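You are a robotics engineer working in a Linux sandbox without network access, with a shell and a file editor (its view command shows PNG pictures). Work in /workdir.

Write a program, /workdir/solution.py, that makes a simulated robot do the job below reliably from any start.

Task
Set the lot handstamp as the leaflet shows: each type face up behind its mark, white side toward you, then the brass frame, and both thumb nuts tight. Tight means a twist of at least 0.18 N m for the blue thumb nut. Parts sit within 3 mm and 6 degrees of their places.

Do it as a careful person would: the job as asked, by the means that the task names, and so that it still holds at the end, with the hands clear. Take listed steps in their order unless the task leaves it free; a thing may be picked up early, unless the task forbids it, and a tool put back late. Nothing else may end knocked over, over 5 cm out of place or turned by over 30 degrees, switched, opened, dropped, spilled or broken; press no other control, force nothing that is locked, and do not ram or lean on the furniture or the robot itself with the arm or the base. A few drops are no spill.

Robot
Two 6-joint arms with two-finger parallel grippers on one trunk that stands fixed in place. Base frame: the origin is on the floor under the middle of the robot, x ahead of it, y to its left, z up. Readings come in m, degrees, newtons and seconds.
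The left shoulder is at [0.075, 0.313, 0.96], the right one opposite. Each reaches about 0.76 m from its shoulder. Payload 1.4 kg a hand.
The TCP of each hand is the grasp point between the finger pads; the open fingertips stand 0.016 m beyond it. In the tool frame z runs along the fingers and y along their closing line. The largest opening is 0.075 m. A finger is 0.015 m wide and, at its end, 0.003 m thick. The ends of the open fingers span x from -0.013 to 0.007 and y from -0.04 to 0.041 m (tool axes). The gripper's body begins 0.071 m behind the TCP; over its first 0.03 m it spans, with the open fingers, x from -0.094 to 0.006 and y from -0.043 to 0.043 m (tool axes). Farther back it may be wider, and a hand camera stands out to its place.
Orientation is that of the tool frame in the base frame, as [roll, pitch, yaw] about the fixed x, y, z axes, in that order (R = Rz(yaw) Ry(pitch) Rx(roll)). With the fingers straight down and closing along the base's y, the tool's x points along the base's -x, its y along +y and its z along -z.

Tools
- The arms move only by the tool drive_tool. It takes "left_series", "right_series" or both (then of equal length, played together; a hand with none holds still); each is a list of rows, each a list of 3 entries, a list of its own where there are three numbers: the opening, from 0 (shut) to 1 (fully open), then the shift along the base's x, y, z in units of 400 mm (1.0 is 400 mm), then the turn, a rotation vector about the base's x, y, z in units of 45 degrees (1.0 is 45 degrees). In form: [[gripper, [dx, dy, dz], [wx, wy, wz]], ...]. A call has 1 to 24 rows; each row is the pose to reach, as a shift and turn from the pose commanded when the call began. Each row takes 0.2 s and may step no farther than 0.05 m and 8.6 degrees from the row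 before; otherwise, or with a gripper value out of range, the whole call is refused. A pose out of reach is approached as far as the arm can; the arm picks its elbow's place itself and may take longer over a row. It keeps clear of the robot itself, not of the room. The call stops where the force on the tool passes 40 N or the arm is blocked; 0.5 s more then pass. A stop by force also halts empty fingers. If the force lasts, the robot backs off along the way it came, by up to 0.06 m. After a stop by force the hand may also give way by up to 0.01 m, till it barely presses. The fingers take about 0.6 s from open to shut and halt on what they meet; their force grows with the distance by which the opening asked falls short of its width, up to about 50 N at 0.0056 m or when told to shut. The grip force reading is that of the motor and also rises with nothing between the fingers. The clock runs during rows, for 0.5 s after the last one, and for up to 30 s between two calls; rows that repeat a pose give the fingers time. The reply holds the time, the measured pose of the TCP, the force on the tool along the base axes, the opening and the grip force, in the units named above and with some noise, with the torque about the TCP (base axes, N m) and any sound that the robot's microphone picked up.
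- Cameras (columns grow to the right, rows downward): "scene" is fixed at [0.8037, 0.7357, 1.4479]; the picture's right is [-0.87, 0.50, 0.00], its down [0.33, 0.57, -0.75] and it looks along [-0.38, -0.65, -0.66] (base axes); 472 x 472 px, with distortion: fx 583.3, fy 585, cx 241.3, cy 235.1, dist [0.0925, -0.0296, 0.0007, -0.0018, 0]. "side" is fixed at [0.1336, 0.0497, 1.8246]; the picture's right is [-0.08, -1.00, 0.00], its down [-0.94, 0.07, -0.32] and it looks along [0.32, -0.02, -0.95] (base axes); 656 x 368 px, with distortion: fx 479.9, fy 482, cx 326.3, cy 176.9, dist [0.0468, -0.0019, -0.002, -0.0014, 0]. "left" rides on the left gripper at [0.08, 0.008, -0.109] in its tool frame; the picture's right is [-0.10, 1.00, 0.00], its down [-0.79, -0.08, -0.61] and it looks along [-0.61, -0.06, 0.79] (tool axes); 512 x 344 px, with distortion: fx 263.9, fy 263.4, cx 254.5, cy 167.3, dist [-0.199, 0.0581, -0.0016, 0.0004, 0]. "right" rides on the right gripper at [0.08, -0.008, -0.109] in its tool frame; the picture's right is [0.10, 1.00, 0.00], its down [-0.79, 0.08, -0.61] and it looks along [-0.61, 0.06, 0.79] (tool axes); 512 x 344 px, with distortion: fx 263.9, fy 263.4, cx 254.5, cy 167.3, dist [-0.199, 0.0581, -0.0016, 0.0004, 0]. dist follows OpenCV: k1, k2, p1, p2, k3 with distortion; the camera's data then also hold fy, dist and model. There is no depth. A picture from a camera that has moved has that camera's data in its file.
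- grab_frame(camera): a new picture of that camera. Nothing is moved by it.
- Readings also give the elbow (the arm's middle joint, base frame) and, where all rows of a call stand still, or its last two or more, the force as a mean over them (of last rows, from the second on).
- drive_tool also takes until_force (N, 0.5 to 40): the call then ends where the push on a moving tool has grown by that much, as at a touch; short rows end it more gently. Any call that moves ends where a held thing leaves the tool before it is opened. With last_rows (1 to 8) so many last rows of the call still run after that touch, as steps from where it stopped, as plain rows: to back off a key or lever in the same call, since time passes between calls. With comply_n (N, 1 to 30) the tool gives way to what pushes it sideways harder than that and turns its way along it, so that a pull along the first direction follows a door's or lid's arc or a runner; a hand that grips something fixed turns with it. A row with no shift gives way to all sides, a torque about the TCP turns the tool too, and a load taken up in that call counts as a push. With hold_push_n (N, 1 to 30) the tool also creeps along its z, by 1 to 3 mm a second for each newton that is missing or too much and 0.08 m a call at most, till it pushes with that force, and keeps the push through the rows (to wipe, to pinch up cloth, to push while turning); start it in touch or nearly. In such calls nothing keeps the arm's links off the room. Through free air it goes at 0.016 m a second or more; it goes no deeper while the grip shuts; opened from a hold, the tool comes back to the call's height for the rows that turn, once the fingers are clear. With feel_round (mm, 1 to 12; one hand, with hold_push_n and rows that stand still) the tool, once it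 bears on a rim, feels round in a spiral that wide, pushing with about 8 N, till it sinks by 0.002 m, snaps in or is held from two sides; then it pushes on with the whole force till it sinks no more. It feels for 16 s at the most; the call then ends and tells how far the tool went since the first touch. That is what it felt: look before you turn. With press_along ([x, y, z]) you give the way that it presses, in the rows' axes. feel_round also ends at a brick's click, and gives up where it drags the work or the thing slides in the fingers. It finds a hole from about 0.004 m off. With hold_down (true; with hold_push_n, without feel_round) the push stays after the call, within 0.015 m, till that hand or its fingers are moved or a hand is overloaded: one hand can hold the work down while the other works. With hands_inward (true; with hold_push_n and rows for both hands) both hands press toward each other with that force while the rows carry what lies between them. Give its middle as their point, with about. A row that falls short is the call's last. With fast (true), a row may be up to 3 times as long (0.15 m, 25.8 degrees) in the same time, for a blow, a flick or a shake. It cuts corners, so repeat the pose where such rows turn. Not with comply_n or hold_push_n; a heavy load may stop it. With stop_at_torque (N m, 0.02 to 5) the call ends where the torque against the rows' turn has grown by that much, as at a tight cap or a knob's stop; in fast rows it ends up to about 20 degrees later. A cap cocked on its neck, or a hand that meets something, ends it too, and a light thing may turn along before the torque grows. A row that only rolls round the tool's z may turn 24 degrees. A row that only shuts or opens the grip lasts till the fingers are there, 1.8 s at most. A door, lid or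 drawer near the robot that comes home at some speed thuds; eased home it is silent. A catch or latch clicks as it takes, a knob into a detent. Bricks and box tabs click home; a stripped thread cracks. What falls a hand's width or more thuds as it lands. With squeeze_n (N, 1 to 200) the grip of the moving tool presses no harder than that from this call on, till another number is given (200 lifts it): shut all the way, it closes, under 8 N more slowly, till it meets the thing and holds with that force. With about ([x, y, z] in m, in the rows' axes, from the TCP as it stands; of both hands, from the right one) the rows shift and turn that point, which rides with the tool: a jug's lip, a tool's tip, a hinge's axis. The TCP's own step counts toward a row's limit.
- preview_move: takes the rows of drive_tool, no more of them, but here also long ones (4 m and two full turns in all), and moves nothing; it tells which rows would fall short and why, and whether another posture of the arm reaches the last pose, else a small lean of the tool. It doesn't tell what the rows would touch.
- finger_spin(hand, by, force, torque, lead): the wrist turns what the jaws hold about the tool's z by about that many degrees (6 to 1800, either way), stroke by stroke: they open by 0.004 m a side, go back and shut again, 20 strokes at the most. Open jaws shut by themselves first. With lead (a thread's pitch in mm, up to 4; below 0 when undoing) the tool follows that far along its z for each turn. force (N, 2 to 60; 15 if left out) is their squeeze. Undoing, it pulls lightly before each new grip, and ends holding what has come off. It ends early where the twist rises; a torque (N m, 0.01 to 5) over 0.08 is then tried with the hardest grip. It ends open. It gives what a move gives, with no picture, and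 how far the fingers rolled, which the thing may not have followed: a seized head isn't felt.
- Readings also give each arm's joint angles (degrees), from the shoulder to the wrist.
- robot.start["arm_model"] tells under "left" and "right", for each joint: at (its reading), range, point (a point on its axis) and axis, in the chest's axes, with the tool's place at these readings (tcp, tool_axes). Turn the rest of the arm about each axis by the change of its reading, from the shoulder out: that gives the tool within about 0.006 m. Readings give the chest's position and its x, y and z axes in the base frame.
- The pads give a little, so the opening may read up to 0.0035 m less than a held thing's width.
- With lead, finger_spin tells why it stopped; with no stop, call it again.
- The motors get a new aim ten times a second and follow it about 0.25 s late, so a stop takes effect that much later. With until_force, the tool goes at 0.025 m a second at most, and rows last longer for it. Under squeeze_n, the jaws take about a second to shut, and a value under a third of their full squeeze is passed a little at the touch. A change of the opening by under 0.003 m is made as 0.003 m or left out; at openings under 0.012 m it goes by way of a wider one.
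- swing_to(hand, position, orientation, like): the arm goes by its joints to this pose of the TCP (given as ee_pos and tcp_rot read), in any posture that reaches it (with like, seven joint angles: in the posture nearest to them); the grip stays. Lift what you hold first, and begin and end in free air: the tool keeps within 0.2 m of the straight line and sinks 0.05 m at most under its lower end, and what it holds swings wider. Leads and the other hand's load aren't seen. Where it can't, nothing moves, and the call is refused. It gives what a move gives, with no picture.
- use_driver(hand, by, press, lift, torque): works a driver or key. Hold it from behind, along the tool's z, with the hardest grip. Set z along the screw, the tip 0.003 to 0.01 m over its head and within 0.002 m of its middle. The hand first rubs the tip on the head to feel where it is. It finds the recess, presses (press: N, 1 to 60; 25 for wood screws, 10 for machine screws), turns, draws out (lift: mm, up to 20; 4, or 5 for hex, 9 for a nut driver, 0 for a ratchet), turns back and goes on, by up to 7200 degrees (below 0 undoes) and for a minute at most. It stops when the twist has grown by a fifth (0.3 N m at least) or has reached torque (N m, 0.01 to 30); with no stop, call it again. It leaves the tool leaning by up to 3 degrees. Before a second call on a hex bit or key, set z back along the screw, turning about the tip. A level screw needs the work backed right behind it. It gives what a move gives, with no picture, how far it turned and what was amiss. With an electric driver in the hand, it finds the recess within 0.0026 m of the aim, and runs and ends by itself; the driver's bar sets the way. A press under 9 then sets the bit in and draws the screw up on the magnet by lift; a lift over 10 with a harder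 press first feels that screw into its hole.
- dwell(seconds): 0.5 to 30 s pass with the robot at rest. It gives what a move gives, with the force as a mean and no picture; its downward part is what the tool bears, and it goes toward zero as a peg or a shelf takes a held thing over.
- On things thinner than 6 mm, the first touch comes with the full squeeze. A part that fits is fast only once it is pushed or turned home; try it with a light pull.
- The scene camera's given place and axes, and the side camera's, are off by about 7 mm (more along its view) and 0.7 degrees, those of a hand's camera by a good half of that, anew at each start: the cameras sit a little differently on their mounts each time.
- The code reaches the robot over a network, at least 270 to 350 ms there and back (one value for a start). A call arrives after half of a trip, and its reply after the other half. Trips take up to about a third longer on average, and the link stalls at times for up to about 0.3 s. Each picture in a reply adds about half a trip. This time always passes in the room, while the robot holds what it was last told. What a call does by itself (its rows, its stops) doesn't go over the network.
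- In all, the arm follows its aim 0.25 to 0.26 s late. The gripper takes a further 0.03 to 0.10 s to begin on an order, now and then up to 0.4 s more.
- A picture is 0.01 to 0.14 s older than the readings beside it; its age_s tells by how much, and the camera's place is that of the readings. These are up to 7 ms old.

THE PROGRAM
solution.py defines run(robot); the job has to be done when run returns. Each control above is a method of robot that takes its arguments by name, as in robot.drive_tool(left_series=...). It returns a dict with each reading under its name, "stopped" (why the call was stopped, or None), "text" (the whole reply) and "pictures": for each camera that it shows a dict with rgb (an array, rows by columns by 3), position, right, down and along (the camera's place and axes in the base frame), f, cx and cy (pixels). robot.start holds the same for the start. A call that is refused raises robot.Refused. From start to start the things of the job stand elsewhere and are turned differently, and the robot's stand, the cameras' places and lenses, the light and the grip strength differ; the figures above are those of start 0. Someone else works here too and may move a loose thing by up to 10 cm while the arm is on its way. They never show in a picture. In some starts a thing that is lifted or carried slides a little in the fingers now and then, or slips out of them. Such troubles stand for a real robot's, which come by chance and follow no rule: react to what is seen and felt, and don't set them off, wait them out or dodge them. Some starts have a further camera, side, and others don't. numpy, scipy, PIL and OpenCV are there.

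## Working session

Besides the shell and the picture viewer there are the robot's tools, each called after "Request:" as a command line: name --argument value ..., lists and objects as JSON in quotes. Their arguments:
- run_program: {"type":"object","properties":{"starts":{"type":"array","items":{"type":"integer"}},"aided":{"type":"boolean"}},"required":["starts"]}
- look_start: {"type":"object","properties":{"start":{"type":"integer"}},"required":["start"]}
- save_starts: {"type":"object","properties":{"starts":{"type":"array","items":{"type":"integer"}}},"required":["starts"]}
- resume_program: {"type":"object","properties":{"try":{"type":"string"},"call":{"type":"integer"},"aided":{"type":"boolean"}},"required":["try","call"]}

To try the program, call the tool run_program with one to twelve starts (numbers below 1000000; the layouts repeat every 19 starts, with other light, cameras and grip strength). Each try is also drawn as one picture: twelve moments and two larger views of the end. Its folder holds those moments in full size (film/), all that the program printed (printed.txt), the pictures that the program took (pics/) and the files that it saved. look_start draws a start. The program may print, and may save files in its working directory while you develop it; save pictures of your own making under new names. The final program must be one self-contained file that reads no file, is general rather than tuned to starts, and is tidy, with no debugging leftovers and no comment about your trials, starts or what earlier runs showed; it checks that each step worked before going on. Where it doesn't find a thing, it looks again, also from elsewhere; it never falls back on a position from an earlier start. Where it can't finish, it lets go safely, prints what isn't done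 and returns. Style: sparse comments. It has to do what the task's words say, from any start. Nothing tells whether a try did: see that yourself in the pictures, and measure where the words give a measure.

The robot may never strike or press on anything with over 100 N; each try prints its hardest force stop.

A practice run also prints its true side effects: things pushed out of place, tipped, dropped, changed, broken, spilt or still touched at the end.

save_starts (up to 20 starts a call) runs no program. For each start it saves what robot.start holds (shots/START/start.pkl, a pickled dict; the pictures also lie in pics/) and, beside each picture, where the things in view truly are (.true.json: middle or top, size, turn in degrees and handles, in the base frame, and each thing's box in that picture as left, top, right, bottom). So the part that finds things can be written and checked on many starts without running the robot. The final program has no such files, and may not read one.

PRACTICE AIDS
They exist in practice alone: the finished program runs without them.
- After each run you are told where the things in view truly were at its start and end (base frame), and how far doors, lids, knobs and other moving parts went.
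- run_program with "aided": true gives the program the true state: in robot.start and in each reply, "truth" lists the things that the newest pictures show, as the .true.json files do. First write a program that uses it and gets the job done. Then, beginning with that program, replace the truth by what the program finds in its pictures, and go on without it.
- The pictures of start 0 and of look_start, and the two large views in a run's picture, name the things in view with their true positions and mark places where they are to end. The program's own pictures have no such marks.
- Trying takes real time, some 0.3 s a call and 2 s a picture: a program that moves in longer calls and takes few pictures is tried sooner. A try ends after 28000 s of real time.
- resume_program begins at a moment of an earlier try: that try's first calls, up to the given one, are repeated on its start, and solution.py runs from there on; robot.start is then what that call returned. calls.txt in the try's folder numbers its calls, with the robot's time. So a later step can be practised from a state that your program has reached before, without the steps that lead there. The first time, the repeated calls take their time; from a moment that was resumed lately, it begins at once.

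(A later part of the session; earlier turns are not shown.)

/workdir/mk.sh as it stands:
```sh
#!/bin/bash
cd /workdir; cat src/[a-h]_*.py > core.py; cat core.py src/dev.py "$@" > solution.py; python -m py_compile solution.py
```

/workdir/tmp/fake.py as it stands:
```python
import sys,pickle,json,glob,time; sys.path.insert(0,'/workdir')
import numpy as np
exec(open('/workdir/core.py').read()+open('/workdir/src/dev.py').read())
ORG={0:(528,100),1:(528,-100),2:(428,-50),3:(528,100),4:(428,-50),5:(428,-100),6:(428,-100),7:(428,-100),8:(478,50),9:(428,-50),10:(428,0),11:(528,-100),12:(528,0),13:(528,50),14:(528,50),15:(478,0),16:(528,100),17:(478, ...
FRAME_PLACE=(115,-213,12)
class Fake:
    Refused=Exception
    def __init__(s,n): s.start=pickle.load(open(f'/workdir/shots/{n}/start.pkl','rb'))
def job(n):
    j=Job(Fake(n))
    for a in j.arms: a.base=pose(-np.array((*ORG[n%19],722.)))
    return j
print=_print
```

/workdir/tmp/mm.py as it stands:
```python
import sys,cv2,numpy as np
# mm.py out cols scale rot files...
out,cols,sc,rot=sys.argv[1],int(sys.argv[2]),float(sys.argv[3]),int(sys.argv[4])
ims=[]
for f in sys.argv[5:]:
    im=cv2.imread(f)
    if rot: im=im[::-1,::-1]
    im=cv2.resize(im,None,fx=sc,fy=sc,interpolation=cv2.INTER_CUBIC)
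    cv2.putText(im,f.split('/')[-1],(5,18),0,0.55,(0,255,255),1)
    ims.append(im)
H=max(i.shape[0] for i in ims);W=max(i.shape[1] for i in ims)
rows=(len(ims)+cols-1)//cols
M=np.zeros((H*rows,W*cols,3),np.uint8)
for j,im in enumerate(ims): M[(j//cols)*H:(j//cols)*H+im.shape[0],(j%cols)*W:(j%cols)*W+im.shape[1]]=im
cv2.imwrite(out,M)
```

```bash
cd /workdir && tail -4 tmp/d1.txt; export OMP_NUM_THREADS=1 OPENBLAS_NUM_THREADS=1; (timeout 560 python tmp/dry.py 0 3 100 0 3 16 1 11 12 13 0 3 16 1 11 12 13 0 3 16 1 > tmp/d1.txt 2>&1 &) ; timeout 560 python tmp/dry.py 0 3 200 13 14 8 15 2 5 10 4 6 7 9 17 18 0 1 2 5 8 10 12 > tmp/d2.txt 2>&1; sleep 10; cat tmp/d1.txt tmp/d2.txt | sed 's/ | -*0.0 -*0.0//g'
```

```text
11 (528, -100) seed 4 side -1 puts 5 rows 1598 bend 54 seat 69 lim 7.2 cpu 39
    3l y90 t0 c0.0 | 3r y90 t30 c1.9 | 9l y0 t0 c0.0 | 9r y-90 t25 c2.3 | 2r y90 t35 c4.4 | 7l y0 t20 c0.8 | 7r y-90 t20 c1.8 | 4l y0 t20 c0.8 | 4r y-90 t10 c1.2 | Tr y-90 t10 c1.2 | Or y-90 t0 c0.2 | Lr y90 t30 c3.8 | framer y90 t16 c5.3 | framer y90 t10 c0.2 | nutr y30 t20 c0.8 | stroker40/130 | nutr y90 t0 c0.0 | stroker10/170
12 (528, 0) seed 5 side -1 puts 7 rows 1891 bend 43 seat 58 lim 4.2 cpu 43
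    3l y90 t10 c0.2 | 3l y90 t25 c1.3 | 9l y-90 t10 c0.2 | 9r y90 t45 c6.1 | 2l y0 t0 c0.0 | 2r y-90 t25 c2.3 | 7l y90 t0 c0.0 | 7r y-90 t25 c2.3 | 4l y90 t0 c0.0 | 4r y-90 t25 c2.3 | Tr y-90 t20 c1.8 | Or y-90 t20 c1.8 | Ll y0 t0 c0.0 | Lr y-90 t20 c1.8 | framer y-90 t18 c6.0 | framer y-90 t20 c0.8 | nutr y60 t40 c3.3 | strokel30/150 | nutr y-90 t10 c0.2 | stroker20/150
0 (528, 100) seed 100 side 1 puts 4 rows 1504 bend 50 seat 68 lim 10.2 cpu 28 type 7[-6.0 137.1 0.0 -1.3] type O[45.5 -287.2 0.0 -0.7] type 9[-4.3 362.4 -12.0 0.8]
3 (528, 100) seed 101 side 1 puts 4 rows 1433 bend 53 seat 67 lim 6.6 cpu 27 type 2[-101.5 256.7 -12.0 0.4] type 2[-165.6 270.3 -12.0 0.4] thumb nut[54.3 -306.1 0.0 16.2]
16 (528, 100) seed 102 side 1 puts 4 rows 1552 bend 47 seat 64 lim 9.0 cpu 27 type L[-132.0 189.4 -12.0 -164.9] type L[-93.5 162.7 -12.0 -164.9] type T[-109.5 -325.7 -12.0 -0.4]
1 (528, -100) seed 103 side -1 puts 5 rows 1590 bend 51 seat 67 lim 6.8 cpu 35 type 3[51.5 216.2 0.0 -1.3] type 2[25.2 150.4 0.0 -1.6] thumb nut[73.1 -185.6 0.0 7.0]
11 (528, -100) seed 104 side -1 puts 4 rows 1440 bend 51 seat 70 lim 6.0 cpu 32 type O[-11.0 -293.3 0.0 0.4] type 7[6.5 133.5 0.0 0.8] type O[-92.2 -278.5 -12.0 0.4]
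12 (528, 0) seed 105 side 1 puts 8 rows 1847 bend 47 seat 62 lim 5.4 cpu 44 thumb nut[61.8 -252.4 0.0 20.3] type 2[-126.0 264.2 -12.0 1.1] type 3[-13.8 286.6 0.0 -2.3]
13 (528, 50) seed 106 side 1 puts 5 rows 1618 bend 49 seat 63 lim 4.0 cpu 28 type 2[-13.4 167.9 0.0 -1.5] type O[-100.8 -258.2 -12.0 123.9] thumb nut[61.4 -220.9 0.0 3.3]
0 (528, 100) seed 107 side 1 puts 4 rows 1397 bend 47 seat 63 lim 6.9 cpu 29 type 7[-13.4 165.2 0.0 -1.7] type 7[-109.0 170.7 -12.0 -1.7] type L[40.6 150.7 0.0 -0.4]
3 (528, 100) seed 108 side 1 puts 5 rows 1501 bend 52 seat 66 lim 7.0 cpu 30 type T[19.2 -227.2 0.0 -1.4] type 9[-13.3 309.4 0.0 2.0] type 7[51.4 240.9 0.0 2.5]
16 (528, 100) seed 109 side 1 puts 3 rows 1238 bend 46 seat 62 lim 6.5 cpu 24 brass frame[172.7 -213.7 0.0 0.8] thumb nut[-53.3 -134.9 0.0 23.9] type 3[-13.8 191.1 0.0 -0.9] ('Trouble: no way to take the brass frame', 8) ('STOPPED no way to take the brass frame', 1)
1 (528, -100) seed 110 side -1 puts 6 rows 1667 bend 51 seat 69 lim 5.5 cpu 42 type L[47.5 148.9 0.0 1.9] type T[-92.0 -229.1 -12.0 -1.4] thumb nut[68.0 -240.1 0.0 28.9]
11 (528, -100) seed 111 side -1 puts 4 rows 1383 bend 51 seat 65 lim 12.0 cpu 34 type 4[51.7 107.6 0.0 0.9] brass frame[186.7 -216.5 0.0 -0.0] type 4[15.1 131.7 0.0 0.9] ('Trouble: no way to take the brass frame', 8) ('STOPPED no way to take the brass frame', 1)
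12 (528, 0) seed 112 side 1 puts 7 rows 1805 bend 45 seat 59 lim 4.7 cpu 44 thumb nut[67.9 -257.5 0.0 16.1] thumb nut[70.3 -207.7 0.0 16.1] type O[12.7 -281.8 0.0 0.2]
13 (528, 50) seed 113 side 1 puts 7 rows 1840 bend 46 seat 62 lim 5.7 cpu 31 type L[-103.4 134.8 -12.0 -0.6] type T[-4.3 -284.8 0.0 -1.2] type L[-178.9 86.9 -12.0 -0.6]
0 (528, 100) seed 114 side 1 puts 3 rows 1363 bend 51 seat 67 lim 5.9 cpu 21 type 9[-123.6 306.5 -12.0 -0.9] type 7[-13.9 177.5 0.0 -0.8] type 2[-134.6 214.5 -12.0 0.2]
13 (528, 50) seed 200 side 1 puts 6 rows 1711 bend 45 seat 61 lim 2.5 cpu 32 type 2[-101.0 221.0 -12.0 0.4] type 4[4.6 133.3 0.0 0.6] type 2[-100.1 278.8 -12.0 0.4]
14 (528, 50) seed 201 side 1 puts 4 rows 1225 bend 45 seat 61 lim 3.8 cpu 26 type L[-135.3 163.5 -12.0 0.3] brass frame[169.7 -214.2 0.0 -0.8] type 4[-59.7 110.6 0.0 -1.7] ('Trouble: no way to take the brass frame', 8) ('STOPPED no way to take the brass frame', 1)
8 (478, 50) seed 202 side 1 puts 1 rows 1290 bend 53 seat 66 lim 6.2 cpu 14 thumb nut[23.3 -232.9 0.0 26.0] type 9[-107.7 269.9 -12.0 100.9] type 4[20.5 140.0 0.0 0.2]
15 (478, 0) seed 203 side -1 puts 2 rows 1261 bend 53 seat 67 lim 9.8 cpu 19 thumb nut[74.3 -201.1 0.0 28.5] type O[-131.0 -310.4 -12.0 -0.6] type T[38.6 -309.3 0.0 2.0]
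2 (428, -50) seed 204 side -1 puts 1 rows 918 bend 51 seat 66 lim 7.2 cpu 22 type T[-94.6 -197.7 -12.0 2.3] type T[-147.9 -259.8 -12.0 2.3] brass frame[177.6 -209.7 0.0 0.8] ('Trouble: no way to take the brass frame', 8) ('STOPPED no way to take the brass frame', 1)
5 (428, -100) seed 205 side 1 puts 1 rows 1166 bend 50 seat 86 lim 12.2 cpu 30 type 4[43.8 225.6 0.0 -91.8] type 9[45.7 345.2 -12.0 1.9] type 3[50.6 171.2 0.0 0.9] ('Trouble: no way to take the type 9', 8) ('STOPPED no way to take the type 9', 1)
10 (428, 0) seed 206 side -1 puts 0 rows 1187 bend 49 seat 64 lim 6.1 cpu 16 thumb nut[25.3 -213.6 0.0 10.7] type 2[-34.8 149.7 0.0 -0.4]
4 (428, -50) seed 207 side 1 puts 3 rows 1159 bend 52 seat 66 lim 6.8 cpu 28 type 2[-100.3 228.3 -12.0 0.7] type L[-100.9 149.3 -12.0 -0.5] brass frame[182.2 -217.8 0.0 1.4] ('Trouble: no way to take the brass frame', 8) ('STOPPED no way to take the brass frame', 1)
6 (428, -100) seed 208 side 1 puts 0 rows 1098 bend 50 seat 71 lim 11.2 cpu 14 type 9[-114.5 326.7 -12.0 -1.4] type O[4.9 -221.6 0.0 1.2] type 3[-13.9 252.8 0.0 0.4]
7 (428, -100) seed 209 side 1 puts 2 rows 1065 bend 47 seat 71 lim 4.6 cpu 28 type T[-11.2 -283.2 0.0 -0.0] type O[0.8 -308.6 0.0 0.9] brass frame[170.2 -213.6 0.0 -0.2] ('Trouble: no way to take the brass frame', 8) ('STOPPED no way to take the brass frame', 1)
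9 (428, -50) seed 210 side -1 puts 0 rows 97 bend 82 seat 99 lim 6.2 cpu 24 type 3[54.8 349.9 -12.0 0.6] type O[-97.7 -264.0 -12.0 -1.9] brass frame[176.9 -212.8 0.0 -0.8] ('Trouble: no way to take the type 3', 8) ('STOPPED no way to take the type 3', 1)
17 (478, 50) seed 211 side -1 puts 1 rows 1274 bend 50 seat 65 lim 7.1 cpu 14 type O[-139.3 -321.8 -12.0 0.3] type T[-4.4 -285.2 0.0 1.3] type L[-128.9 176.0 -12.0 -2.3]
18 (478, 50) seed 212 side -1 puts 1 rows 1209 bend 43 seat 66 lim 14.7 cpu 19 type 4[-11.7 141.0 0.0 0.8] type 7[36.7 135.1 0.0 1.0] thumb nut[-4.2 -176.5 0.0 10.3]
0 (528, 100) seed 213 side 1 puts 5 rows 1567 bend 46 seat 62 lim 2.8 cpu 32 type 2[-54.8 123.4 0.0 -1.8] type 9[5.4 340.6 -12.0 -0.2] type 7[50.8 221.6 0.0 -0.7]
1 (528, -100) seed 214 side -1 puts 5 rows 1502 bend 51 seat 69 lim 5.5 cpu 35 thumb nut[-8.6 -228.6 0.0 24.2] type 4[-13.6 208.2 0.0 0.8] type O[40.9 -255.8 0.0 0.1]
2 (428, -50) seed 215 side -1 puts 1 rows 1216 bend 55 seat 68 lim 8.2 cpu 22 type 4[22.2 134.3 0.0 0.2] type O[-13.8 -297.2 0.0 -0.3] type 4[-62.7 135.7 0.0 0.2]
5 (428, -100) seed 216 side 1 puts 3 rows 1394 bend 53 seat 67 lim 5.1 cpu 30 type O[-9.0 -297.8 0.0 -1.0] type 9[-26.2 387.7 -12.0 1.2] type T[35.9 -292.8 0.0 -0.1]
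8 (478, 50) seed 217 side -1 puts 1 rows 1220 bend 49 seat 67 lim 8.8 cpu 16 thumb nut[7.6 -163.6 0.0 15.2] type T[5.5 -304.5 0.0 -1.6]
10 (428, 0) seed 218 side -1 puts 0 rows 1167 bend 55 seat 68 lim 17.7 cpu 16 type T[25.6 -235.6 0.0 -2.2] type T[69.2 -163.2 0.0 -2.2] thumb nut[14.1 -205.5 0.0 21.6]
12 (528, 0) seed 219 side 1 puts 6 rows 1436 bend 50 seat 64 lim 4.1 cpu 37 type O[-133.2 -263.0 -12.0 0.1] brass frame[174.9 -217.4 0.0 -1.4] brass frame[248.1 -204.0 -12.0 -1.4] ('Trouble: no way to take the brass frame', 8) ('STOPPED no way to take the brass frame', 1)
```

```bash
cd /workdir && python tmp/mm.py tmp/m.jpg 2 0.8 0 runs/048_start127/k193.jpg runs/048_start127/k195.jpg runs/048_start144/k135.jpg runs/048_start127/k144.jpg; grep -h "not where\|missed\|slipped\|left the tool" runs/0[34]*/trace.txt | sort | uniq -c
```

```text
      1    STOP stopped in row 1 (left hand): the held thing left the tool; the commanded pose is now the measured one
      1    STOP stopped in row 11 (right hand): the held thing left the tool; the commanded pose is now the measured one
      4    STOP stopped in row 16 (right hand): the held thing left the tool; the commanded pose is now the measured one
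      7    STOP stopped in row 17 (right hand): the held thing left the tool; the commanded pose is now the measured one
      5    STOP stopped in row 18 (right hand): the held thing left the tool; the commanded pose is now the measured one
      5    STOP stopped in row 19 (right hand): the held thing left the tool; the commanded pose is now the measured one
      1    STOP stopped in row 2 (right hand): the held thing left the tool; the commanded pose is now the measured one
      3    STOP stopped in row 20 (right hand): the held thing left the tool; the commanded pose is now the measured one
      1    STOP stopped in row 22 (right hand): the held thing left the tool; the commanded pose is now the measured one
      1    STOP stopped in row 24 (right hand): the held thing left the tool; the commanded pose is now the measured one
      1    STOP stopped in row 4 (left hand): the held thing left the tool; the commanded pose is now the measured one
      1    STOP stopped in row 5 (right hand): the held thing left the tool; the commanded pose is now the measured one
      1 >> Trouble: missed the type 9
      1 >> Trouble: stopped in row 11 (right hand): the held thing left the tool; the commanded pose is now the measured one
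      1 >> Trouble: stopped in row 4 (left hand): the held thing left the tool; the commanded pose is now the measured one
      1 >> Trouble: stopped in row 5 (right hand): the held thing left the tool; the commanded pose is now the measured one
      2 >> Trouble: the brass frame is not where it was
     11 >> Trouble: the type 3 is not where it was
      2 >> Trouble: the type 9 is not where it was
      2 >> Trouble: the type L is not where it was
      1 >> Trouble: the type O is not where it was
```

View /workdir/tmp/m.jpg

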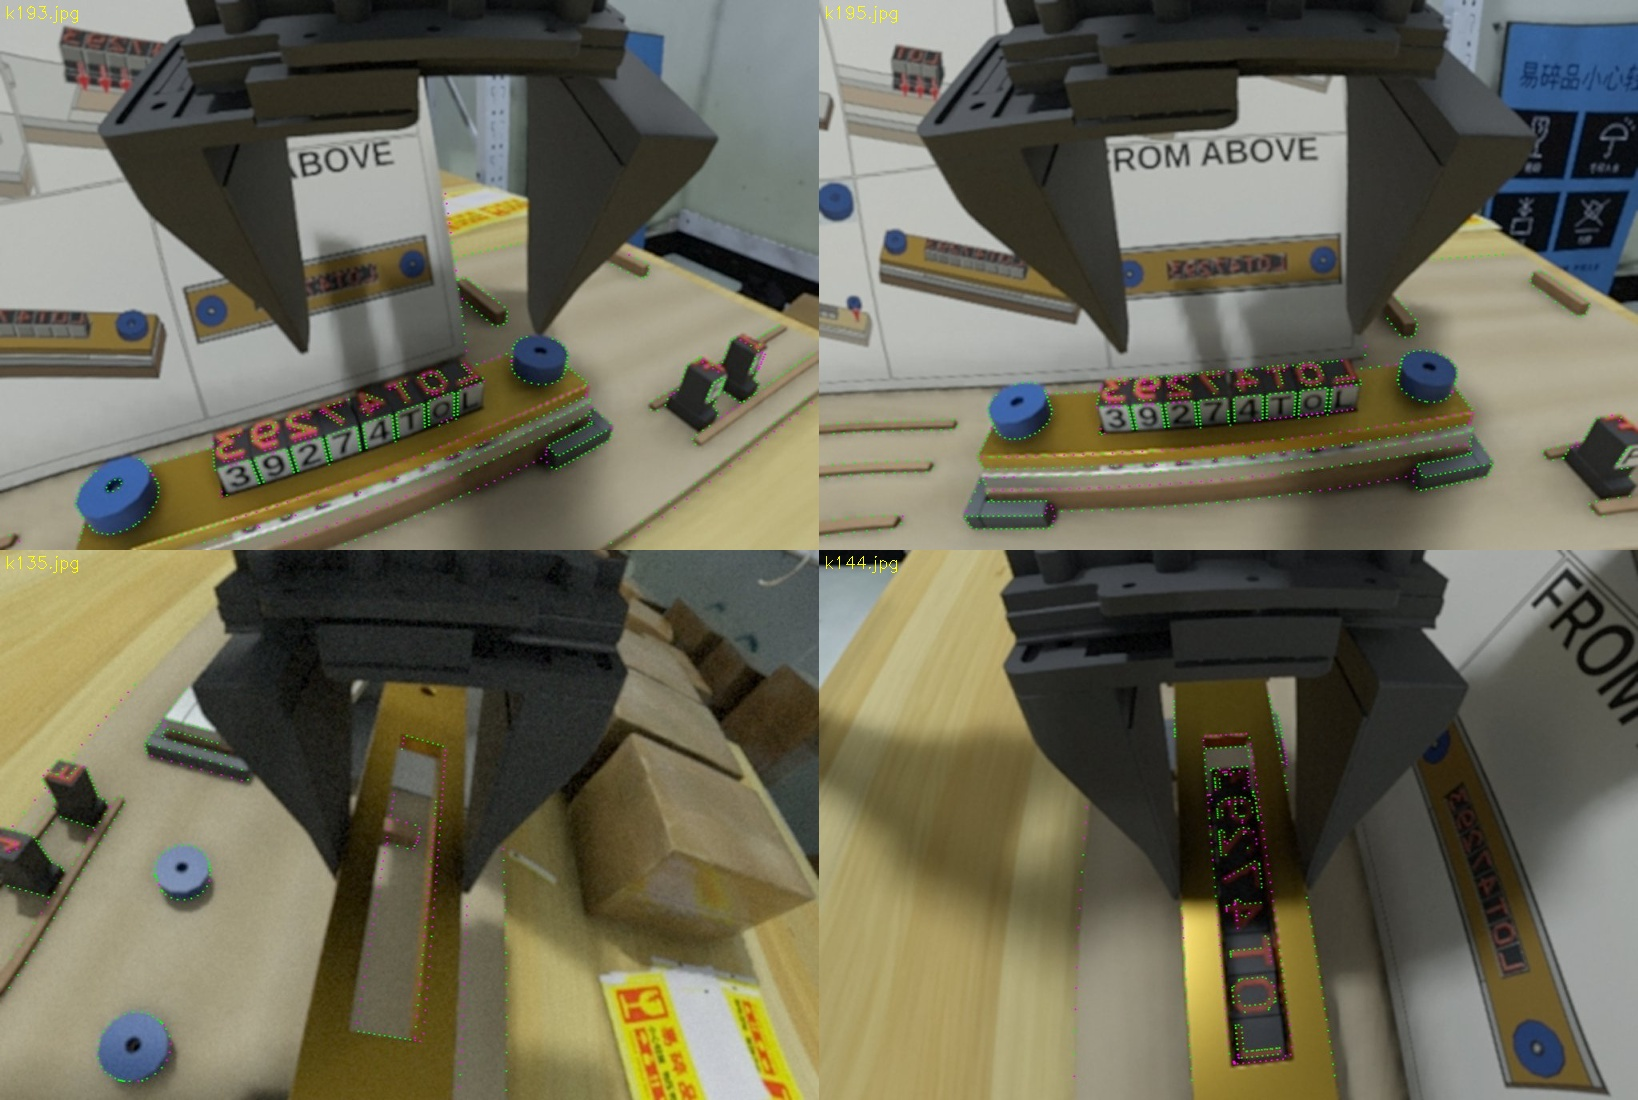

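```bash
cd /workdir && ./mk.sh
```

```text
(no output)
```

Request:
run_program --starts '[164,166,155,163,152,168,153,165]' --aided true

```text
start 164: the program ran to its end; ended at 2023 s after 866 calls; force stops 0; side effects: none; picture: runs/049_start164/film.png
truly, at the start (base frame, m): figure nine type middle [0.483, 0.305, 0.74], turned -90.0 degrees; figure two type middle [0.483, 0.217, 0.74], turned -90.0 degrees; letter l type middle [0.483, 0.173, 0.74], turned -90.0 degrees; figure three type middle [0.545, 0.261, 0.74], turned -90.0 degrees; figure seven type middle [0.545, 0.217, 0.74], turned -90.0 degrees; figure four type middle [0.545, 0.173, 0.74], turned -90.0 degrees; letter t type middle [0.483, -0.261, 0.74], turned -90.0 degrees; letter o type middle [0.483, -0.305, 0.74], turned -90.0 degrees; brass clamp frame middle [0.643, -0.213, 0.738], turned -90.0 degrees; blue thumb nut middle [0.553, -0.195, 0.728], turned -90.0 degrees; blue thumb nut middle [0.553, -0.265, 0.728], turned -90.0 degrees; packing carton front flap middle [0.57, 0.465, 0.87], turned to 6.0 degrees (shut -90.0, open 60.0); letter e type middle [0.483, 0.261, 0.74], turned -90.0 degrees; packing carton left flap middle [0.63, 0.55, 0.866], turned to 7.0 degrees (shut -90.0, open 60.0); packing carton right flap middle [0.63, 0.38, 0.866], turned to 5.0 degrees (shut -90.0, open 60.0); figure five type middle [0.545, 0.305, 0.74], turned -90.0 degrees
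truly, at the end (base frame, m): figure nine type middle [0.528, 0.034, 0.756], turned -90.0 degrees; figure two type middle [0.528, 0.02, 0.756], turned -90.0 degrees; letter l type middle [0.528, -0.05, 0.756], turned -90.0 degrees; figure three type middle [0.528, 0.047, 0.756], turned -90.0 degrees; figure seven type middle [0.528, 0.006, 0.756], turned -91.0 degrees; figure four type middle [0.528, -0.008, 0.756], turned -90.0 degrees; letter t type middle [0.528, -0.022, 0.756], turned -90.0 degrees; letter o type middle [0.528, -0.036, 0.756], turned -90.0 degrees; brass clamp frame middle [0.528, 0.0, 0.752], turned 90.0 degrees; blue thumb nut middle [0.529, 0.094, 0.762], turned 141.0 degrees; blue thumb nut middle [0.528, -0.094, 0.762], turned -116.0 degrees; packing carton front flap middle [0.57, 0.465, 0.87], turned to 6.0 degrees (shut -90.0, open 60.0); letter e type middle [0.484, 0.261, 0.74], turned -90.0 degrees; figure one type middle [0.483, -0.217, 0.74], turned -90.0 degrees; figure five type middle [0.546, 0.305, 0.74], turned -90.0 degrees; packing carton left flap middle [0.63, 0.55, 0.866], turned to 7.0 degrees (shut -90.0, open 60.0)
truly, parts that move: packing carton front flap turns from -90 (shut) to 60 (open) degrees: 6 at the start, 6 to 6 on the way, 6 at the end; packing carton left flap turns from -90 (shut) to 60 (open) degrees: 7 at the start, 7 to 7 on the way, 7 at the end; packing carton right flap turns from -90 (shut) to 60 (open) degrees: 5 at the start, 5 to 5 on the way, 5 at the end
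Trouble: the type 9 would not go into the slot
Trouble: the type 2 would not go into the slot
The handstamp is set.

start 166: the program ran to its end; ended at 1795 s after 823 calls; force stops 0; side effects: none; picture: runs/049_start166/film.png
truly, at the start (base frame, m): figure nine type middle [0.483, 0.355, 0.74], turned -90.0 degrees; figure two type middle [0.483, 0.267, 0.74], turned -90.0 degrees; letter l type middle [0.483, 0.223, 0.74], turned -90.0 degrees; figure three type middle [0.545, 0.311, 0.74], turned -90.0 degrees; figure seven type middle [0.545, 0.267, 0.74], turned -90.0 degrees; figure four type middle [0.545, 0.223, 0.74], turned -90.0 degrees; letter t type middle [0.483, -0.211, 0.74], turned -90.0 degrees; letter o type middle [0.483, -0.255, 0.74], turned -90.0 degrees; brass clamp frame middle [0.643, -0.163, 0.738], turned -90.0 degrees; blue thumb nut middle [0.573, -0.163, 0.728], turned -83.0 degrees; blue thumb nut middle [0.553, -0.215, 0.728], turned -90.0 degrees; packing carton front flap middle [0.57, 0.515, 0.87], turned to 6.0 degrees (shut -90.0, open 60.0); packing carton left flap middle [0.63, 0.6, 0.866], turned to 7.0 degrees (shut -90.0, open 60.0); packing carton right flap middle [0.63, 0.43, 0.866], turned to 5.0 degrees (shut -90.0, open 60.0); letter e type middle [0.483, 0.311, 0.74], turned -90.0 degrees; figure five type middle [0.545, 0.355, 0.74], turned -90.0 degrees
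truly, at the end (base frame, m): figure nine type middle [0.529, 0.085, 0.756], turned -90.0 degrees; figure two type middle [0.529, 0.071, 0.756], turned -90.0 degrees; letter l type middle [0.528, 0.002, 0.756], turned -90.0 degrees; figure three type middle [0.529, 0.099, 0.756], turned -90.0 degrees; figure seven type middle [0.529, 0.058, 0.756], turned -90.0 degrees; figure four type middle [0.528, 0.044, 0.756], turned -90.0 degrees; letter t type middle [0.528, 0.03, 0.756], turned -90.0 degrees; letter o type middle [0.528, 0.016, 0.756], turned -90.0 degrees; brass clamp frame middle [0.528, 0.051, 0.752], turned -90.0 degrees; blue thumb nut middle [0.529, 0.145, 0.762], turned 21.0 degrees; blue thumb nut middle [0.528, -0.043, 0.762], turned -101.0 degrees; packing carton front flap middle [0.57, 0.515, 0.87], turned to 6.0 degrees (shut -90.0, open 60.0); letter e type middle [0.483, 0.311, 0.74], turned -90.0 degrees; figure five type middle [0.545, 0.355, 0.74], turned -90.0 degrees; packing carton right flap middle [0.63, 0.43, 0.866], turned to 5.0 degrees (shut -90.0, open 60.0); packing carton left flap middle [0.63, 0.6, 0.866], turned to 7.0 degrees (shut -90.0, open 60.0)
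truly, parts that move: packing carton front flap turns from -90 (shut) to 60 (open) degrees: 6 at the start, 6 to 6 on the way, 6 at the end; packing carton left flap turns from -90 (shut) to 60 (open) degrees: 7 at the start, 7 to 7 on the way, 7 at the end; packing carton right flap turns from -90 (shut) to 60 (open) degrees: 5 at the start, 5 to 5 on the way, 5 at the end
Trouble: stopped in row 3 (left hand): the held thing left the tool; the commanded pose is now the measured one
Trouble: stopped in row 4 (left hand): the held thing left the tool; the commanded pose is now the measured one
Trouble: no room for the fingers at the brass frame
Trouble: no room for the fingers at the brass frame
Trouble: the brass frame is not where it was
Trouble: no room for the fingers at the brass frame
Trouble: no room for the fingers at the brass frame
The handstamp is set.

start 155: the program ran to its end; ended at 1583 s after 699 calls; force stops 0; side effects: none; picture: runs/049_start155/film.png
truly, at the start (base frame, m): figure nine type middle [0.483, 0.405, 0.74], turned -90.0 degrees; figure two type middle [0.483, 0.317, 0.74], turned -90.0 degrees; letter l type middle [0.483, 0.273, 0.74], turned -90.0 degrees; figure three type middle [0.545, 0.361, 0.74], turned -90.0 degrees; figure seven type middle [0.545, 0.317, 0.74], turned -90.0 degrees; figure four type middle [0.545, 0.273, 0.74], turned -90.0 degrees; letter t type middle [0.483, -0.161, 0.74], turned -90.0 degrees; letter o type middle [0.484, -0.216, 0.74], turned -27.0 degrees; brass clamp frame middle [0.643, -0.113, 0.738], turned -90.0 degrees; blue thumb nut middle [0.553, -0.095, 0.728], turned -90.0 degrees; blue thumb nut middle [0.553, -0.165, 0.728], turned -90.0 degrees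; packing carton front flap middle [0.57, 0.565, 0.87], turned to 6.0 degrees (shut -90.0, open 60.0); letter e type middle [0.483, 0.361, 0.74], turned -90.0 degrees; packing carton left flap middle [0.63, 0.65, 0.866], turned to 7.0 degrees (shut -90.0, open 60.0); packing carton right flap middle [0.63, 0.48, 0.866], turned to 5.0 degrees (shut -90.0, open 60.0); figure five type middle [0.545, 0.405, 0.74], turned -90.0 degrees
truly, at the end (base frame, m): figure nine type middle [0.529, 0.135, 0.756], turned -90.0 degrees; figure two type middle [0.528, 0.122, 0.756], turned -91.0 degrees; letter l type middle [0.528, 0.052, 0.756], turned -90.0 degrees; figure three type middle [0.529, 0.149, 0.756], turned -90.0 degrees; figure seven type middle [0.528, 0.108, 0.756], turned -91.0 degrees; figure four type middle [0.528, 0.093, 0.756], turned -90.0 degrees; letter t type middle [0.528, 0.08, 0.756], turned -90.0 degrees; letter o type middle [0.528, 0.066, 0.756], turned -90.0 degrees; brass clamp frame middle [0.528, 0.1, 0.752], turned -90.0 degrees; blue thumb nut middle [0.529, 0.194, 0.762], turned 145.0 degrees; blue thumb nut middle [0.528, 0.006, 0.762], turned 128.0 degrees; letter e type middle [0.483, 0.361, 0.74], turned -90.0 degrees; packing carton front flap middle [0.57, 0.565, 0.87], turned to 6.0 degrees (shut -90.0, open 60.0); figure five type middle [0.546, 0.405, 0.74], turned -90.0 degrees; packing carton right flap middle [0.63, 0.48, 0.866], turned to 5.0 degrees (shut -90.0, open 60.0); packing carton left flap middle [0.63, 0.65, 0.866], turned to 7.0 degrees (shut -90.0, open 60.0)
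truly, parts that move: packing carton front flap turns from -90 (shut) to 60 (open) degrees: 6 at the start, 6 to 6 on the way, 6 at the end; packing carton left flap turns from -90 (shut) to 60 (open) degrees: 7 at the start, 7 to 7 on the way, 7 at the end; packing carton right flap turns from -90 (shut) to 60 (open) degrees: 5 at the start, 5 to 5 on the way, 5 at the end
The handstamp is set.

start 163: the program ran to its end; ended at 1885 s after 901 calls; force stops 0; side effects: none; picture: runs/049_start163/film.png
truly, at the start (base frame, m): figure nine type middle [0.483, 0.205, 0.74], turned -90.0 degrees; figure two type middle [0.483, 0.117, 0.74], turned -90.0 degrees; letter l type middle [0.483, 0.073, 0.74], turned -90.0 degrees; figure three type middle [0.545, 0.161, 0.74], turned -90.0 degrees; figure seven type middle [0.545, 0.117, 0.74], turned -90.0 degrees; figure four type middle [0.545, 0.073, 0.74], turned -90.0 degrees; letter t type middle [0.483, -0.361, 0.74], turned -90.0 degrees; letter o type middle [0.483, -0.405, 0.74], turned -90.0 degrees; brass clamp frame middle [0.643, -0.313, 0.738], turned -90.0 degrees; blue thumb nut middle [0.553, -0.295, 0.728], turned -90.0 degrees; blue thumb nut middle [0.564, -0.378, 0.728], turned 149.0 degrees; packing carton front flap middle [0.57, 0.365, 0.87], turned to 6.0 degrees (shut -90.0, open 60.0); packing carton left flap middle [0.63, 0.45, 0.866], turned to 7.0 degrees (shut -90.0, open 60.0); dispatch card middle [0.53, 0.6, 0.71], turned -87.0 degrees; packing carton right flap middle [0.63, 0.28, 0.866], turned to 5.0 degrees (shut -90.0, open 60.0); packing carton middle [0.63, 0.365, 0.773], turned -90.0 degrees
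truly, at the end (base frame, m): figure nine type middle [0.529, -0.064, 0.756], turned -90.0 degrees; figure two type middle [0.529, -0.078, 0.756], turned -90.0 degrees; letter l type middle [0.528, -0.149, 0.756], turned -90.0 degrees; figure three type middle [0.529, -0.051, 0.756], turned -90.0 degrees; figure seven type middle [0.528, -0.092, 0.756], turned -90.0 degrees; figure four type middle [0.528, -0.106, 0.756], turned -90.0 degrees; letter t type middle [0.528, -0.12, 0.756], turned -91.0 degrees; letter o type middle [0.528, -0.135, 0.756], turned -90.0 degrees; brass clamp frame middle [0.528, -0.1, 0.752], turned -90.0 degrees; blue thumb nut middle [0.529, -0.005, 0.762], turned -113.0 degrees; blue thumb nut middle [0.528, -0.193, 0.762], turned 90.0 degrees; figure one type middle [0.483, -0.316, 0.74], turned -90.0 degrees; packing carton front flap middle [0.57, 0.365, 0.87], turned to 6.0 degrees (shut -90.0, open 60.0); letter f type middle [0.483, -0.272, 0.74], turned -90.0 degrees; dispatch card middle [0.53, 0.6, 0.71], turned -87.0 degrees; packing carton left flap middle [0.63, 0.45, 0.866], turned to 7.0 degrees (shut -90.0, open 60.0)
truly, parts that move: packing carton front flap turns from -90 (shut) to 60 (open) degrees: 6 at the start, 6 to 6 on the way, 6 at the end; packing carton left flap turns from -90 (shut) to 60 (open) degrees: 7 at the start, 7 to 7 on the way, 7 at the end; packing carton right flap turns from -90 (shut) to 60 (open) degrees: 5 at the start, 5 to 5 on the way, 5 at the end
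Trouble: the type 7 would not go into the slot
Trouble: the type 7 would not go into the slot
Trouble: the type T would not go into the slot
The handstamp is set.

start 152: the program ran to its end; ended at 1527 s after 666 calls; force stops 0; side effects: none; picture: runs/049_start152/film.png
truly, at the start (base frame, m): figure nine type middle [0.483, 0.405, 0.74], turned -90.0 degrees; figure two type middle [0.483, 0.317, 0.74], turned -90.0 degrees; letter l type middle [0.483, 0.273, 0.74], turned -90.0 degrees; figure three type middle [0.545, 0.361, 0.74], turned -90.0 degrees; figure seven type middle [0.545, 0.317, 0.74], turned -90.0 degrees; figure four type middle [0.545, 0.273, 0.74], turned -90.0 degrees; letter t type middle [0.483, -0.161, 0.74], turned -90.0 degrees; letter o type middle [0.483, -0.205, 0.74], turned -90.0 degrees; brass clamp frame middle [0.643, -0.113, 0.738], turned -90.0 degrees; blue thumb nut middle [0.553, -0.095, 0.728], turned -90.0 degrees; blue thumb nut middle [0.553, -0.165, 0.728], turned -90.0 degrees; packing carton front flap middle [0.57, 0.565, 0.87], turned to 6.0 degrees (shut -90.0, open 60.0); letter e type middle [0.483, 0.361, 0.74], turned -90.0 degrees; packing carton right flap middle [0.63, 0.48, 0.866], turned to 5.0 degrees (shut -90.0, open 60.0); packing carton left flap middle [0.63, 0.65, 0.866], turned to 7.0 degrees (shut -90.0, open 60.0); figure five type middle [0.545, 0.405, 0.74], turned -90.0 degrees
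truly, at the end (base frame, m): figure nine type middle [0.528, 0.133, 0.756], turned -90.0 degrees; figure two type middle [0.528, 0.119, 0.756], turned -90.0 degrees; letter l type middle [0.528, 0.05, 0.756], turned -90.0 degrees; figure three type middle [0.528, 0.147, 0.756], turned -90.0 degrees; figure seven type middle [0.528, 0.105, 0.756], turned -91.0 degrees; figure four type middle [0.528, 0.091, 0.756], turned -90.0 degrees; letter t type middle [0.528, 0.078, 0.756], turned -90.0 degrees; letter o type middle [0.528, 0.064, 0.756], turned -90.0 degrees; brass clamp frame middle [0.527, 0.1, 0.752], turned 90.0 degrees; blue thumb nut middle [0.529, 0.194, 0.762], turned -99.0 degrees; blue thumb nut middle [0.528, 0.006, 0.762], turned 153.0 degrees; letter e type middle [0.483, 0.361, 0.74], turned -90.0 degrees; packing carton front flap middle [0.57, 0.565, 0.87], turned to 6.0 degrees (shut -90.0, open 60.0); figure five type middle [0.545, 0.405, 0.74], turned -90.0 degrees; packing carton right flap middle [0.63, 0.48, 0.866], turned to 5.0 degrees (shut -90.0, open 60.0); packing carton left flap middle [0.63, 0.65, 0.866], turned to 7.0 degrees (shut -90.0, open 60.0)
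truly, parts that move: packing carton front flap turns from -90 (shut) to 60 (open) degrees: 6 at the start, 6 to 6 on the way, 6 at the end; packing carton right flap turns from -90 (shut) to 60 (open) degrees: 5 at the start, 5 to 5 on the way, 5 at the end; packing carton left flap turns from -90 (shut) to 60 (open) degrees: 7 at the start, 7 to 7 on the way, 7 at the end
Trouble: no room for the fingers at the brass frame
The handstamp is set.

start 168: the program ran to its end; ended at 1621 s after 708 calls; force stops 0; side effects: none; picture: runs/049_start168/film.png
truly, at the start (base frame, m): figure nine type middle [0.483, 0.405, 0.74], turned -90.0 degrees; figure two type middle [0.483, 0.317, 0.74], turned -90.0 degrees; letter l type middle [0.483, 0.257, 0.741], turned 107.0 degrees; figure three type middle [0.545, 0.361, 0.74], turned -90.0 degrees; figure seven type middle [0.545, 0.317, 0.74], turned -90.0 degrees; figure four type middle [0.545, 0.273, 0.74], turned -90.0 degrees; letter t type middle [0.483, -0.161, 0.74], turned -90.0 degrees; letter o type middle [0.483, -0.205, 0.74], turned -90.0 degrees; brass clamp frame middle [0.643, -0.113, 0.738], turned -90.0 degrees; blue thumb nut middle [0.553, -0.095, 0.728], turned -90.0 degrees; blue thumb nut middle [0.545, -0.173, 0.728], turned 131.0 degrees; packing carton front flap middle [0.57, 0.565, 0.87], turned to 6.0 degrees (shut -90.0, open 60.0); letter e type middle [0.483, 0.361, 0.74], turned -90.0 degrees; packing carton right flap middle [0.63, 0.48, 0.866], turned to 5.0 degrees (shut -90.0, open 60.0); figure five type middle [0.545, 0.405, 0.74], turned -90.0 degrees; figure one type middle [0.483, -0.117, 0.74], turned -90.0 degrees
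truly, at the end (base frame, m): figure nine type middle [0.528, 0.135, 0.756], turned -90.0 degrees; figure two type middle [0.528, 0.121, 0.756], turned -90.0 degrees; letter l type middle [0.528, 0.052, 0.756], turned -90.0 degrees; figure three type middle [0.528, 0.149, 0.756], turned -90.0 degrees; figure seven type middle [0.528, 0.107, 0.756], turned -90.0 degrees; figure four type middle [0.528, 0.093, 0.756], turned -90.0 degrees; letter t type middle [0.528, 0.08, 0.756], turned -90.0 degrees; letter o type middle [0.528, 0.066, 0.756], turned -90.0 degrees; brass clamp frame middle [0.528, 0.1, 0.752], turned -90.0 degrees; blue thumb nut middle [0.529, 0.194, 0.762], turned 143.0 degrees; blue thumb nut middle [0.528, 0.006, 0.762], turned -13.0 degrees; letter e type middle [0.483, 0.361, 0.74], turned -90.0 degrees; packing carton front flap middle [0.57, 0.565, 0.87], turned to 6.0 degrees (shut -90.0, open 60.0); figure five type middle [0.545, 0.405, 0.74], turned -90.0 degrees; packing carton right flap middle [0.63, 0.48, 0.866], turned to 5.0 degrees (shut -90.0, open 60.0)
truly, parts that move: packing carton front flap turns from -90 (shut) to 60 (open) degrees: 6 at the start, 6 to 6 on the way, 6 at the end; packing carton right flap turns from -90 (shut) to 60 (open) degrees: 5 at the start, 5 to 5 on the way, 5 at the end; packing carton left flap turns from -90 (shut) to 60 (open) degrees: 7 at the start, 7 to 7 on the way, 7 at the end
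Trouble: the line does not read right
Trouble: the line does not read right
Trouble: the line does not read right
Trouble: the line does not read right
Stopped: the line does not read right
Not done: the last check

start 153: the program ran to its end; ended at 1564 s after 677 calls; force stops 0; side effects: none; picture: runs/049_start153/film.png
truly, at the start (base frame, m): figure nine type middle [0.483, 0.205, 0.74], turned -90.0 degrees; figure two type middle [0.483, 0.117, 0.74], turned -90.0 degrees; letter l type middle [0.483, 0.073, 0.74], turned -90.0 degrees; figure three type middle [0.545, 0.161, 0.74], turned -90.0 degrees; figure seven type middle [0.545, 0.117, 0.74], turned -90.0 degrees; figure four type middle [0.545, 0.073, 0.74], turned -90.0 degrees; letter t type middle [0.483, -0.361, 0.74], turned -90.0 degrees; letter o type middle [0.483, -0.405, 0.74], turned -90.0 degrees; brass clamp frame middle [0.643, -0.313, 0.738], turned -90.0 degrees; blue thumb nut middle [0.546, -0.281, 0.728], turned 78.0 degrees; blue thumb nut middle [0.553, -0.365, 0.728], turned -90.0 degrees; packing carton front flap middle [0.57, 0.365, 0.87], turned to 6.0 degrees (shut -90.0, open 60.0); letter f type middle [0.483, -0.273, 0.74], turned -90.0 degrees; figure one type middle [0.483, -0.317, 0.74], turned -90.0 degrees; packing carton left flap middle [0.63, 0.45, 0.866], turned to 7.0 degrees (shut -90.0, open 60.0); dispatch card middle [0.53, 0.6, 0.71], turned -87.0 degrees
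truly, at the end (base frame, m): figure nine type middle [0.528, -0.064, 0.756], turned -91.0 degrees; figure two type middle [0.528, -0.078, 0.756], turned -91.0 degrees; letter l type middle [0.527, -0.149, 0.756], turned -90.0 degrees; figure three type middle [0.528, -0.05, 0.756], turned -91.0 degrees; figure seven type middle [0.528, -0.092, 0.756], turned -91.0 degrees; figure four type middle [0.528, -0.106, 0.756], turned -91.0 degrees; letter t type middle [0.528, -0.119, 0.756], turned -91.0 degrees; letter o type middle [0.528, -0.133, 0.756], turned -91.0 degrees; brass clamp frame middle [0.528, -0.1, 0.752], turned -91.0 degrees; blue thumb nut middle [0.529, -0.005, 0.762], turned -168.0 degrees; blue thumb nut middle [0.528, -0.193, 0.762], turned 50.0 degrees; packing carton front flap middle [0.57, 0.365, 0.87], turned to 6.0 degrees (shut -90.0, open 60.0); figure one type middle [0.483, -0.317, 0.74], turned -90.0 degrees; letter f type middle [0.483, -0.273, 0.74], turned -90.0 degrees; dispatch card middle [0.53, 0.6, 0.71], turned -87.0 degrees; packing carton left flap middle [0.63, 0.45, 0.866], turned to 7.0 degrees (shut -90.0, open 60.0)
truly, parts that move: packing carton front flap turns from -90 (shut) to 60 (open) degrees: 6 at the start, 6 to 6 on the way, 6 at the end; packing carton left flap turns from -90 (shut) to 60 (open) degrees: 7 at the start, 7 to 7 on the way, 7 at the end; packing carton right flap turns from -90 (shut) to 60 (open) degrees: 5 at the start, 5 to 5 on the way, 5 at the end
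The handstamp is set.

start 165: the program ran to its end; ended at 1989 s after 897 calls; force stops 0; side effects: none; picture: runs/049_start165/film.png
truly, at the start (base frame, m): figure nine type middle [0.483, 0.355, 0.74], turned -90.0 degrees; figure two type middle [0.483, 0.267, 0.74], turned -90.0 degrees; letter l type middle [0.483, 0.223, 0.74], turned -90.0 degrees; figure three type middle [0.545, 0.311, 0.74], turned -90.0 degrees; figure seven type middle [0.545, 0.267, 0.74], turned -90.0 degrees; figure four type middle [0.545, 0.223, 0.74], turned -90.0 degrees; letter t type middle [0.483, -0.211, 0.74], turned -90.0 degrees; letter o type middle [0.483, -0.264, 0.74], turned 34.0 degrees; brass clamp frame middle [0.643, -0.163, 0.738], turned -90.0 degrees; blue thumb nut middle [0.54, -0.156, 0.728], turned -29.0 degrees; blue thumb nut middle [0.553, -0.215, 0.728], turned -90.0 degrees; packing carton front flap middle [0.57, 0.515, 0.87], turned to 6.0 degrees (shut -90.0, open 60.0); packing carton left flap middle [0.63, 0.6, 0.866], turned to 7.0 degrees (shut -90.0, open 60.0); packing carton right flap middle [0.63, 0.43, 0.866], turned to 5.0 degrees (shut -90.0, open 60.0); letter e type middle [0.483, 0.311, 0.74], turned -90.0 degrees; figure five type middle [0.545, 0.355, 0.74], turned -90.0 degrees
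truly, at the end (base frame, m): figure nine type middle [0.528, 0.084, 0.756], turned -90.0 degrees; figure two type middle [0.528, 0.07, 0.756], turned -90.0 degrees; letter l type middle [0.527, 0.0, 0.756], turned -90.0 degrees; figure three type middle [0.528, 0.098, 0.756], turned -90.0 degrees; figure seven type middle [0.527, 0.056, 0.756], turned -90.0 degrees; figure four type middle [0.527, 0.042, 0.756], turned -90.0 degrees; letter t type middle [0.527, 0.029, 0.756], turned -90.0 degrees; letter o type middle [0.527, 0.014, 0.756], turned -90.0 degrees; brass clamp frame middle [0.527, 0.049, 0.752], turned 89.0 degrees; blue thumb nut middle [0.528, 0.143, 0.762], turned -39.0 degrees; blue thumb nut middle [0.527, -0.045, 0.762], turned -8.0 degrees; packing carton front flap middle [0.57, 0.515, 0.87], turned to 6.0 degrees (shut -90.0, open 60.0); letter e type middle [0.483, 0.311, 0.74], turned -90.0 degrees; figure five type middle [0.545, 0.355, 0.74], turned -90.0 degrees; packing carton right flap middle [0.63, 0.43, 0.866], turned to 5.0 degrees (shut -90.0, open 60.0); packing carton left flap middle [0.63, 0.6, 0.866], turned to 7.0 degrees (shut -90.0, open 60.0)
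truly, parts that move: packing carton front flap turns from -90 (shut) to 60 (open) degrees: 6 at the start, 6 to 6 on the way, 6 at the end; packing carton left flap turns from -90 (shut) to 60 (open) degrees: 7 at the start, 7 to 7 on the way, 7 at the end; packing carton right flap turns from -90 (shut) to 60 (open) degrees: 5 at the start, 5 to 5 on the way, 5 at the end
Trouble: no room for the fingers at the brass frame
Trouble: something holds the left hand back
The handstamp is set.
```

```bash
cd /workdir && grep -n -B32 -m1 "Trouble" runs/049_start164/trace.txt | cut -c1-210
```

```text
67-    k034 l t189 0.60 [-0.5 2.3 -0.5 | 0.1 0.1 0.2] E:100/20 9:58/43 5:74/100  
68-    k035 l t192 0.65 [0.8 -0.2 0.2 | -0.2 -0.1 -0.0] E:57/14 9:68/57 held [-46.3 306.8 43.8 | 1.5 0.4 -0.4]  TRUE[ 0.2 -1.3 -0.5] y0 t0/2
69-  put left [-56.0 80.0 0.0 | 0.0 0.0 -30.0]
70-    k036 l t198 0.85 [-1.5 -3.4 -1.0 | -0.1 -0.3 -0.2] block:90/537 9:65/54 3:58/43 held [-60.1 75.9 32.7 | 0.2 -0.0 -30.0]  TRUE[1.1 1.1 1.6] y0 t1/0
71-    k037 l t205 0.84 [0.8 0.4 -0.6 | 0.0 -0.2 0.1] block:90/526 9:54/88 3:56/37  
72-  pick right type 9[-53.2 79.3 -0.0 | 0.2 -0.5 -29.4] y90 t45 c6.1
73-    k038 r t218 0.82 [1.0 -1.8 -0.7 | -0.2 0.3 -0.2] block:80/207 9:85/93 3:78/75  
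74-    k039 r t220 0.71 [0.2 0.2 0.1 | 0.0 -0.1 0.1] block:71/235 9:88/70 3:64/78  
75-     send 2 [-57.2 71.2 34.6 | 23.9 -41.4 57.6] F[-1.5, -0.9, 0.8] M[0.0, 0.03, -0.06] o15.4 f16
76-    k040 r t225 0.74 [-0.2 -0.3 0.0 | 0.1 -0.2 -0.0] block:66/212 9:100/41 3:80/123  
77-    k041 r t227 0.83 [-1.9 1.4 -0.1 | -0.1 0.1 0.2] block:88/207 9:88/44 3:79/74 held [-52.9 80.4 43.7 | 0.1 -0.4 -28.9]  TRUE[ 0.  -0.4  0.5] y-0 t0/0
78-    k042 r t231 0.81 [-0.3 3.1 -0.2 | 0.2 0.2 0.2] block:86/288 9:71/29 3:93/74 held [1.6 35.0 61.1 | 1.8 3.4 -0.0]  TRUE[ 0.4 -1.5  1.2] y-0 t4/4
79-    k043 r t234 0.85 [1.3 -1.4 -0.6 | 0.2 0.2 -0.3] block:85/485 9:88/57 3:62/14 held [-0.7 29.4 31.6 | -0.3 4.4 -0.3]  TRUE[ 0.4 -2.5  1.7] y-1 t5/4
80-     work [0.2 38.4 16.7 | 0.1 3.9 0.3] F[1.6, 1.9, 0.7] M[-0.01, 0.0, 0.0] o15.4 f16
81-     work [-0.1 40.1 15.0 | 0.5 0.5 0.0] F[-0.5, -2.6, 2.6] M[0.0, -0.05, 0.04] o15.4 f16
82-    k044 r t248 0.77 [0.5 -0.3 -0.3 | 0.1 -0.0 -0.2] block:77/632 9:61/30 3:55/13 held [-0.1 39.1 15.0 | -0.9 1.0 -0.2]  TRUE[ 0.8 -3.4  1.3] y0 t1/1
83-    k045 r t251 0.83 [-1.1 2.0 -0.5 | 0.1 0.2 0.1] block:88/504 9:92/53 3:39/14 held [-3.3 33.7 31.3 | 0.8 3.7 -0.0]  TRUE[ 0.1 -2.5  2. ] y0 t4/4
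84-     work [-0.0 36.9 16.6 | 0.1 4.2 0.2] F[0.9, 0.8, 1.9] M[-0.04, -0.01, -0.01] o15.4 f15
85-     work [-0.3 40.8 15.0 | 0.6 0.9 -0.2] F[0.1, -3.2, 4.2] M[-0.02, 0.02, 0.07] o15.4 f16
86-    k046 r t268 0.78 [0.5 -1.1 -0.2 | 0.0 -0.0 -0.1] block:82/636 9:63/33 3:48/10 held [-0.3 39.7 16.2 | -0.7 1.6 -0.3]  TRUE[ 0.8 -3.9  0.1] y-1 t1/2
87-    k047 r t271 0.82 [-1.4 1.7 -1.1 | -0.1 0.2 0.2] block:86/497 9:83/49 3:31/13 held [-2.7 33.7 31.1 | 0.8 3.6 0.1]  TRUE[-0.4 -2.4  1.2] y-0 t3/4
88-     work [0.4 37.7 16.0 | 0.2 4.5 0.0] F[1.7, 0.9, 1.4] M[0.0, 0.05, 0.01] o15.4 f16
89-     work [-0.7 41.2 14.8 | 0.8 0.9 -0.1] F[-0.2, -1.8, 3.1] M[-0.06, 0.03, 0.04] o15.4 f16
90-    k048 r t288 0.74 [1.0 -1.5 0.1 | 0.0 -0.0 -0.2] block:78/635 9:53/33 3:61/10 held [-0.2 40.3 16.4 | 0.4 1.5 -0.3]  TRUE[ 0.7 -4.1 -0.1] y0 t1/2
91-    k049 r t292 0.80 [-0.7 0.8 -0.7 | -0.0 0.2 0.1] block:85/495 9:92/52 3:42/13 held [-3.1 32.1 31.9 | 0.4 3.6 0.2]  TRUE[-0.  -3.   1.4] y-0 t3/4
92-     work [1.2 37.9 15.8 | 0.3 4.0 0.2] F[3.5, 0.6, 1.3] M[0.01, -0.01, 0.02] o15.4 f15
93-     work [-0.6 40.9 14.2 | 1.0 0.8 -0.1] F[1.3, -1.5, 3.4] M[0.0, 0.02, 0.03] o15.4 f15
94-    k050 r t311 0.77 [0.8 -1.0 0.5 | -0.0 -0.1 -0.2] block:77/635 9:64/32 3:36/10 held [-0.3 40.0 16.3 | 0.2 1.4 -0.3]  TRUE[ 0.8 -4.  -0. ] y0 t1/1
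95-    k051 r t314 0.83 [-1.5 1.5 -1.0 | 0.0 0.2 0.3] block:87/506 9:93/47 3:32/15 held [-4.9 31.3 29.2 | -0.1 4.1 -0.2]  TRUE[-0.4 -2.3  1.1] y0 t4/4
96-     work [1.0 38.6 15.4 | 0.6 4.4 -0.1] F[3.2, 0.6, 1.0] M[-0.05, 0.02, 0.0] o15.4 f16
97-     work [-0.6 40.7 13.7 | 0.7 0.7 -0.1] F[-2.0, -0.8, 3.6] M[-0.08, -0.02, 0.11] o15.4 f16
98-    k052 r t335 0.75 [0.9 -1.0 1.1 | 0.1 -0.1 -0.2] block:81/633 9:54/31 3:41/9 held [-0.0 40.4 16.4 | 0.7 1.2 -0.2]  TRUE[ 0.6 -4.2 -0.1] y0 t1/1
99:>> Trouble: the type 9 would not go into the slot
```

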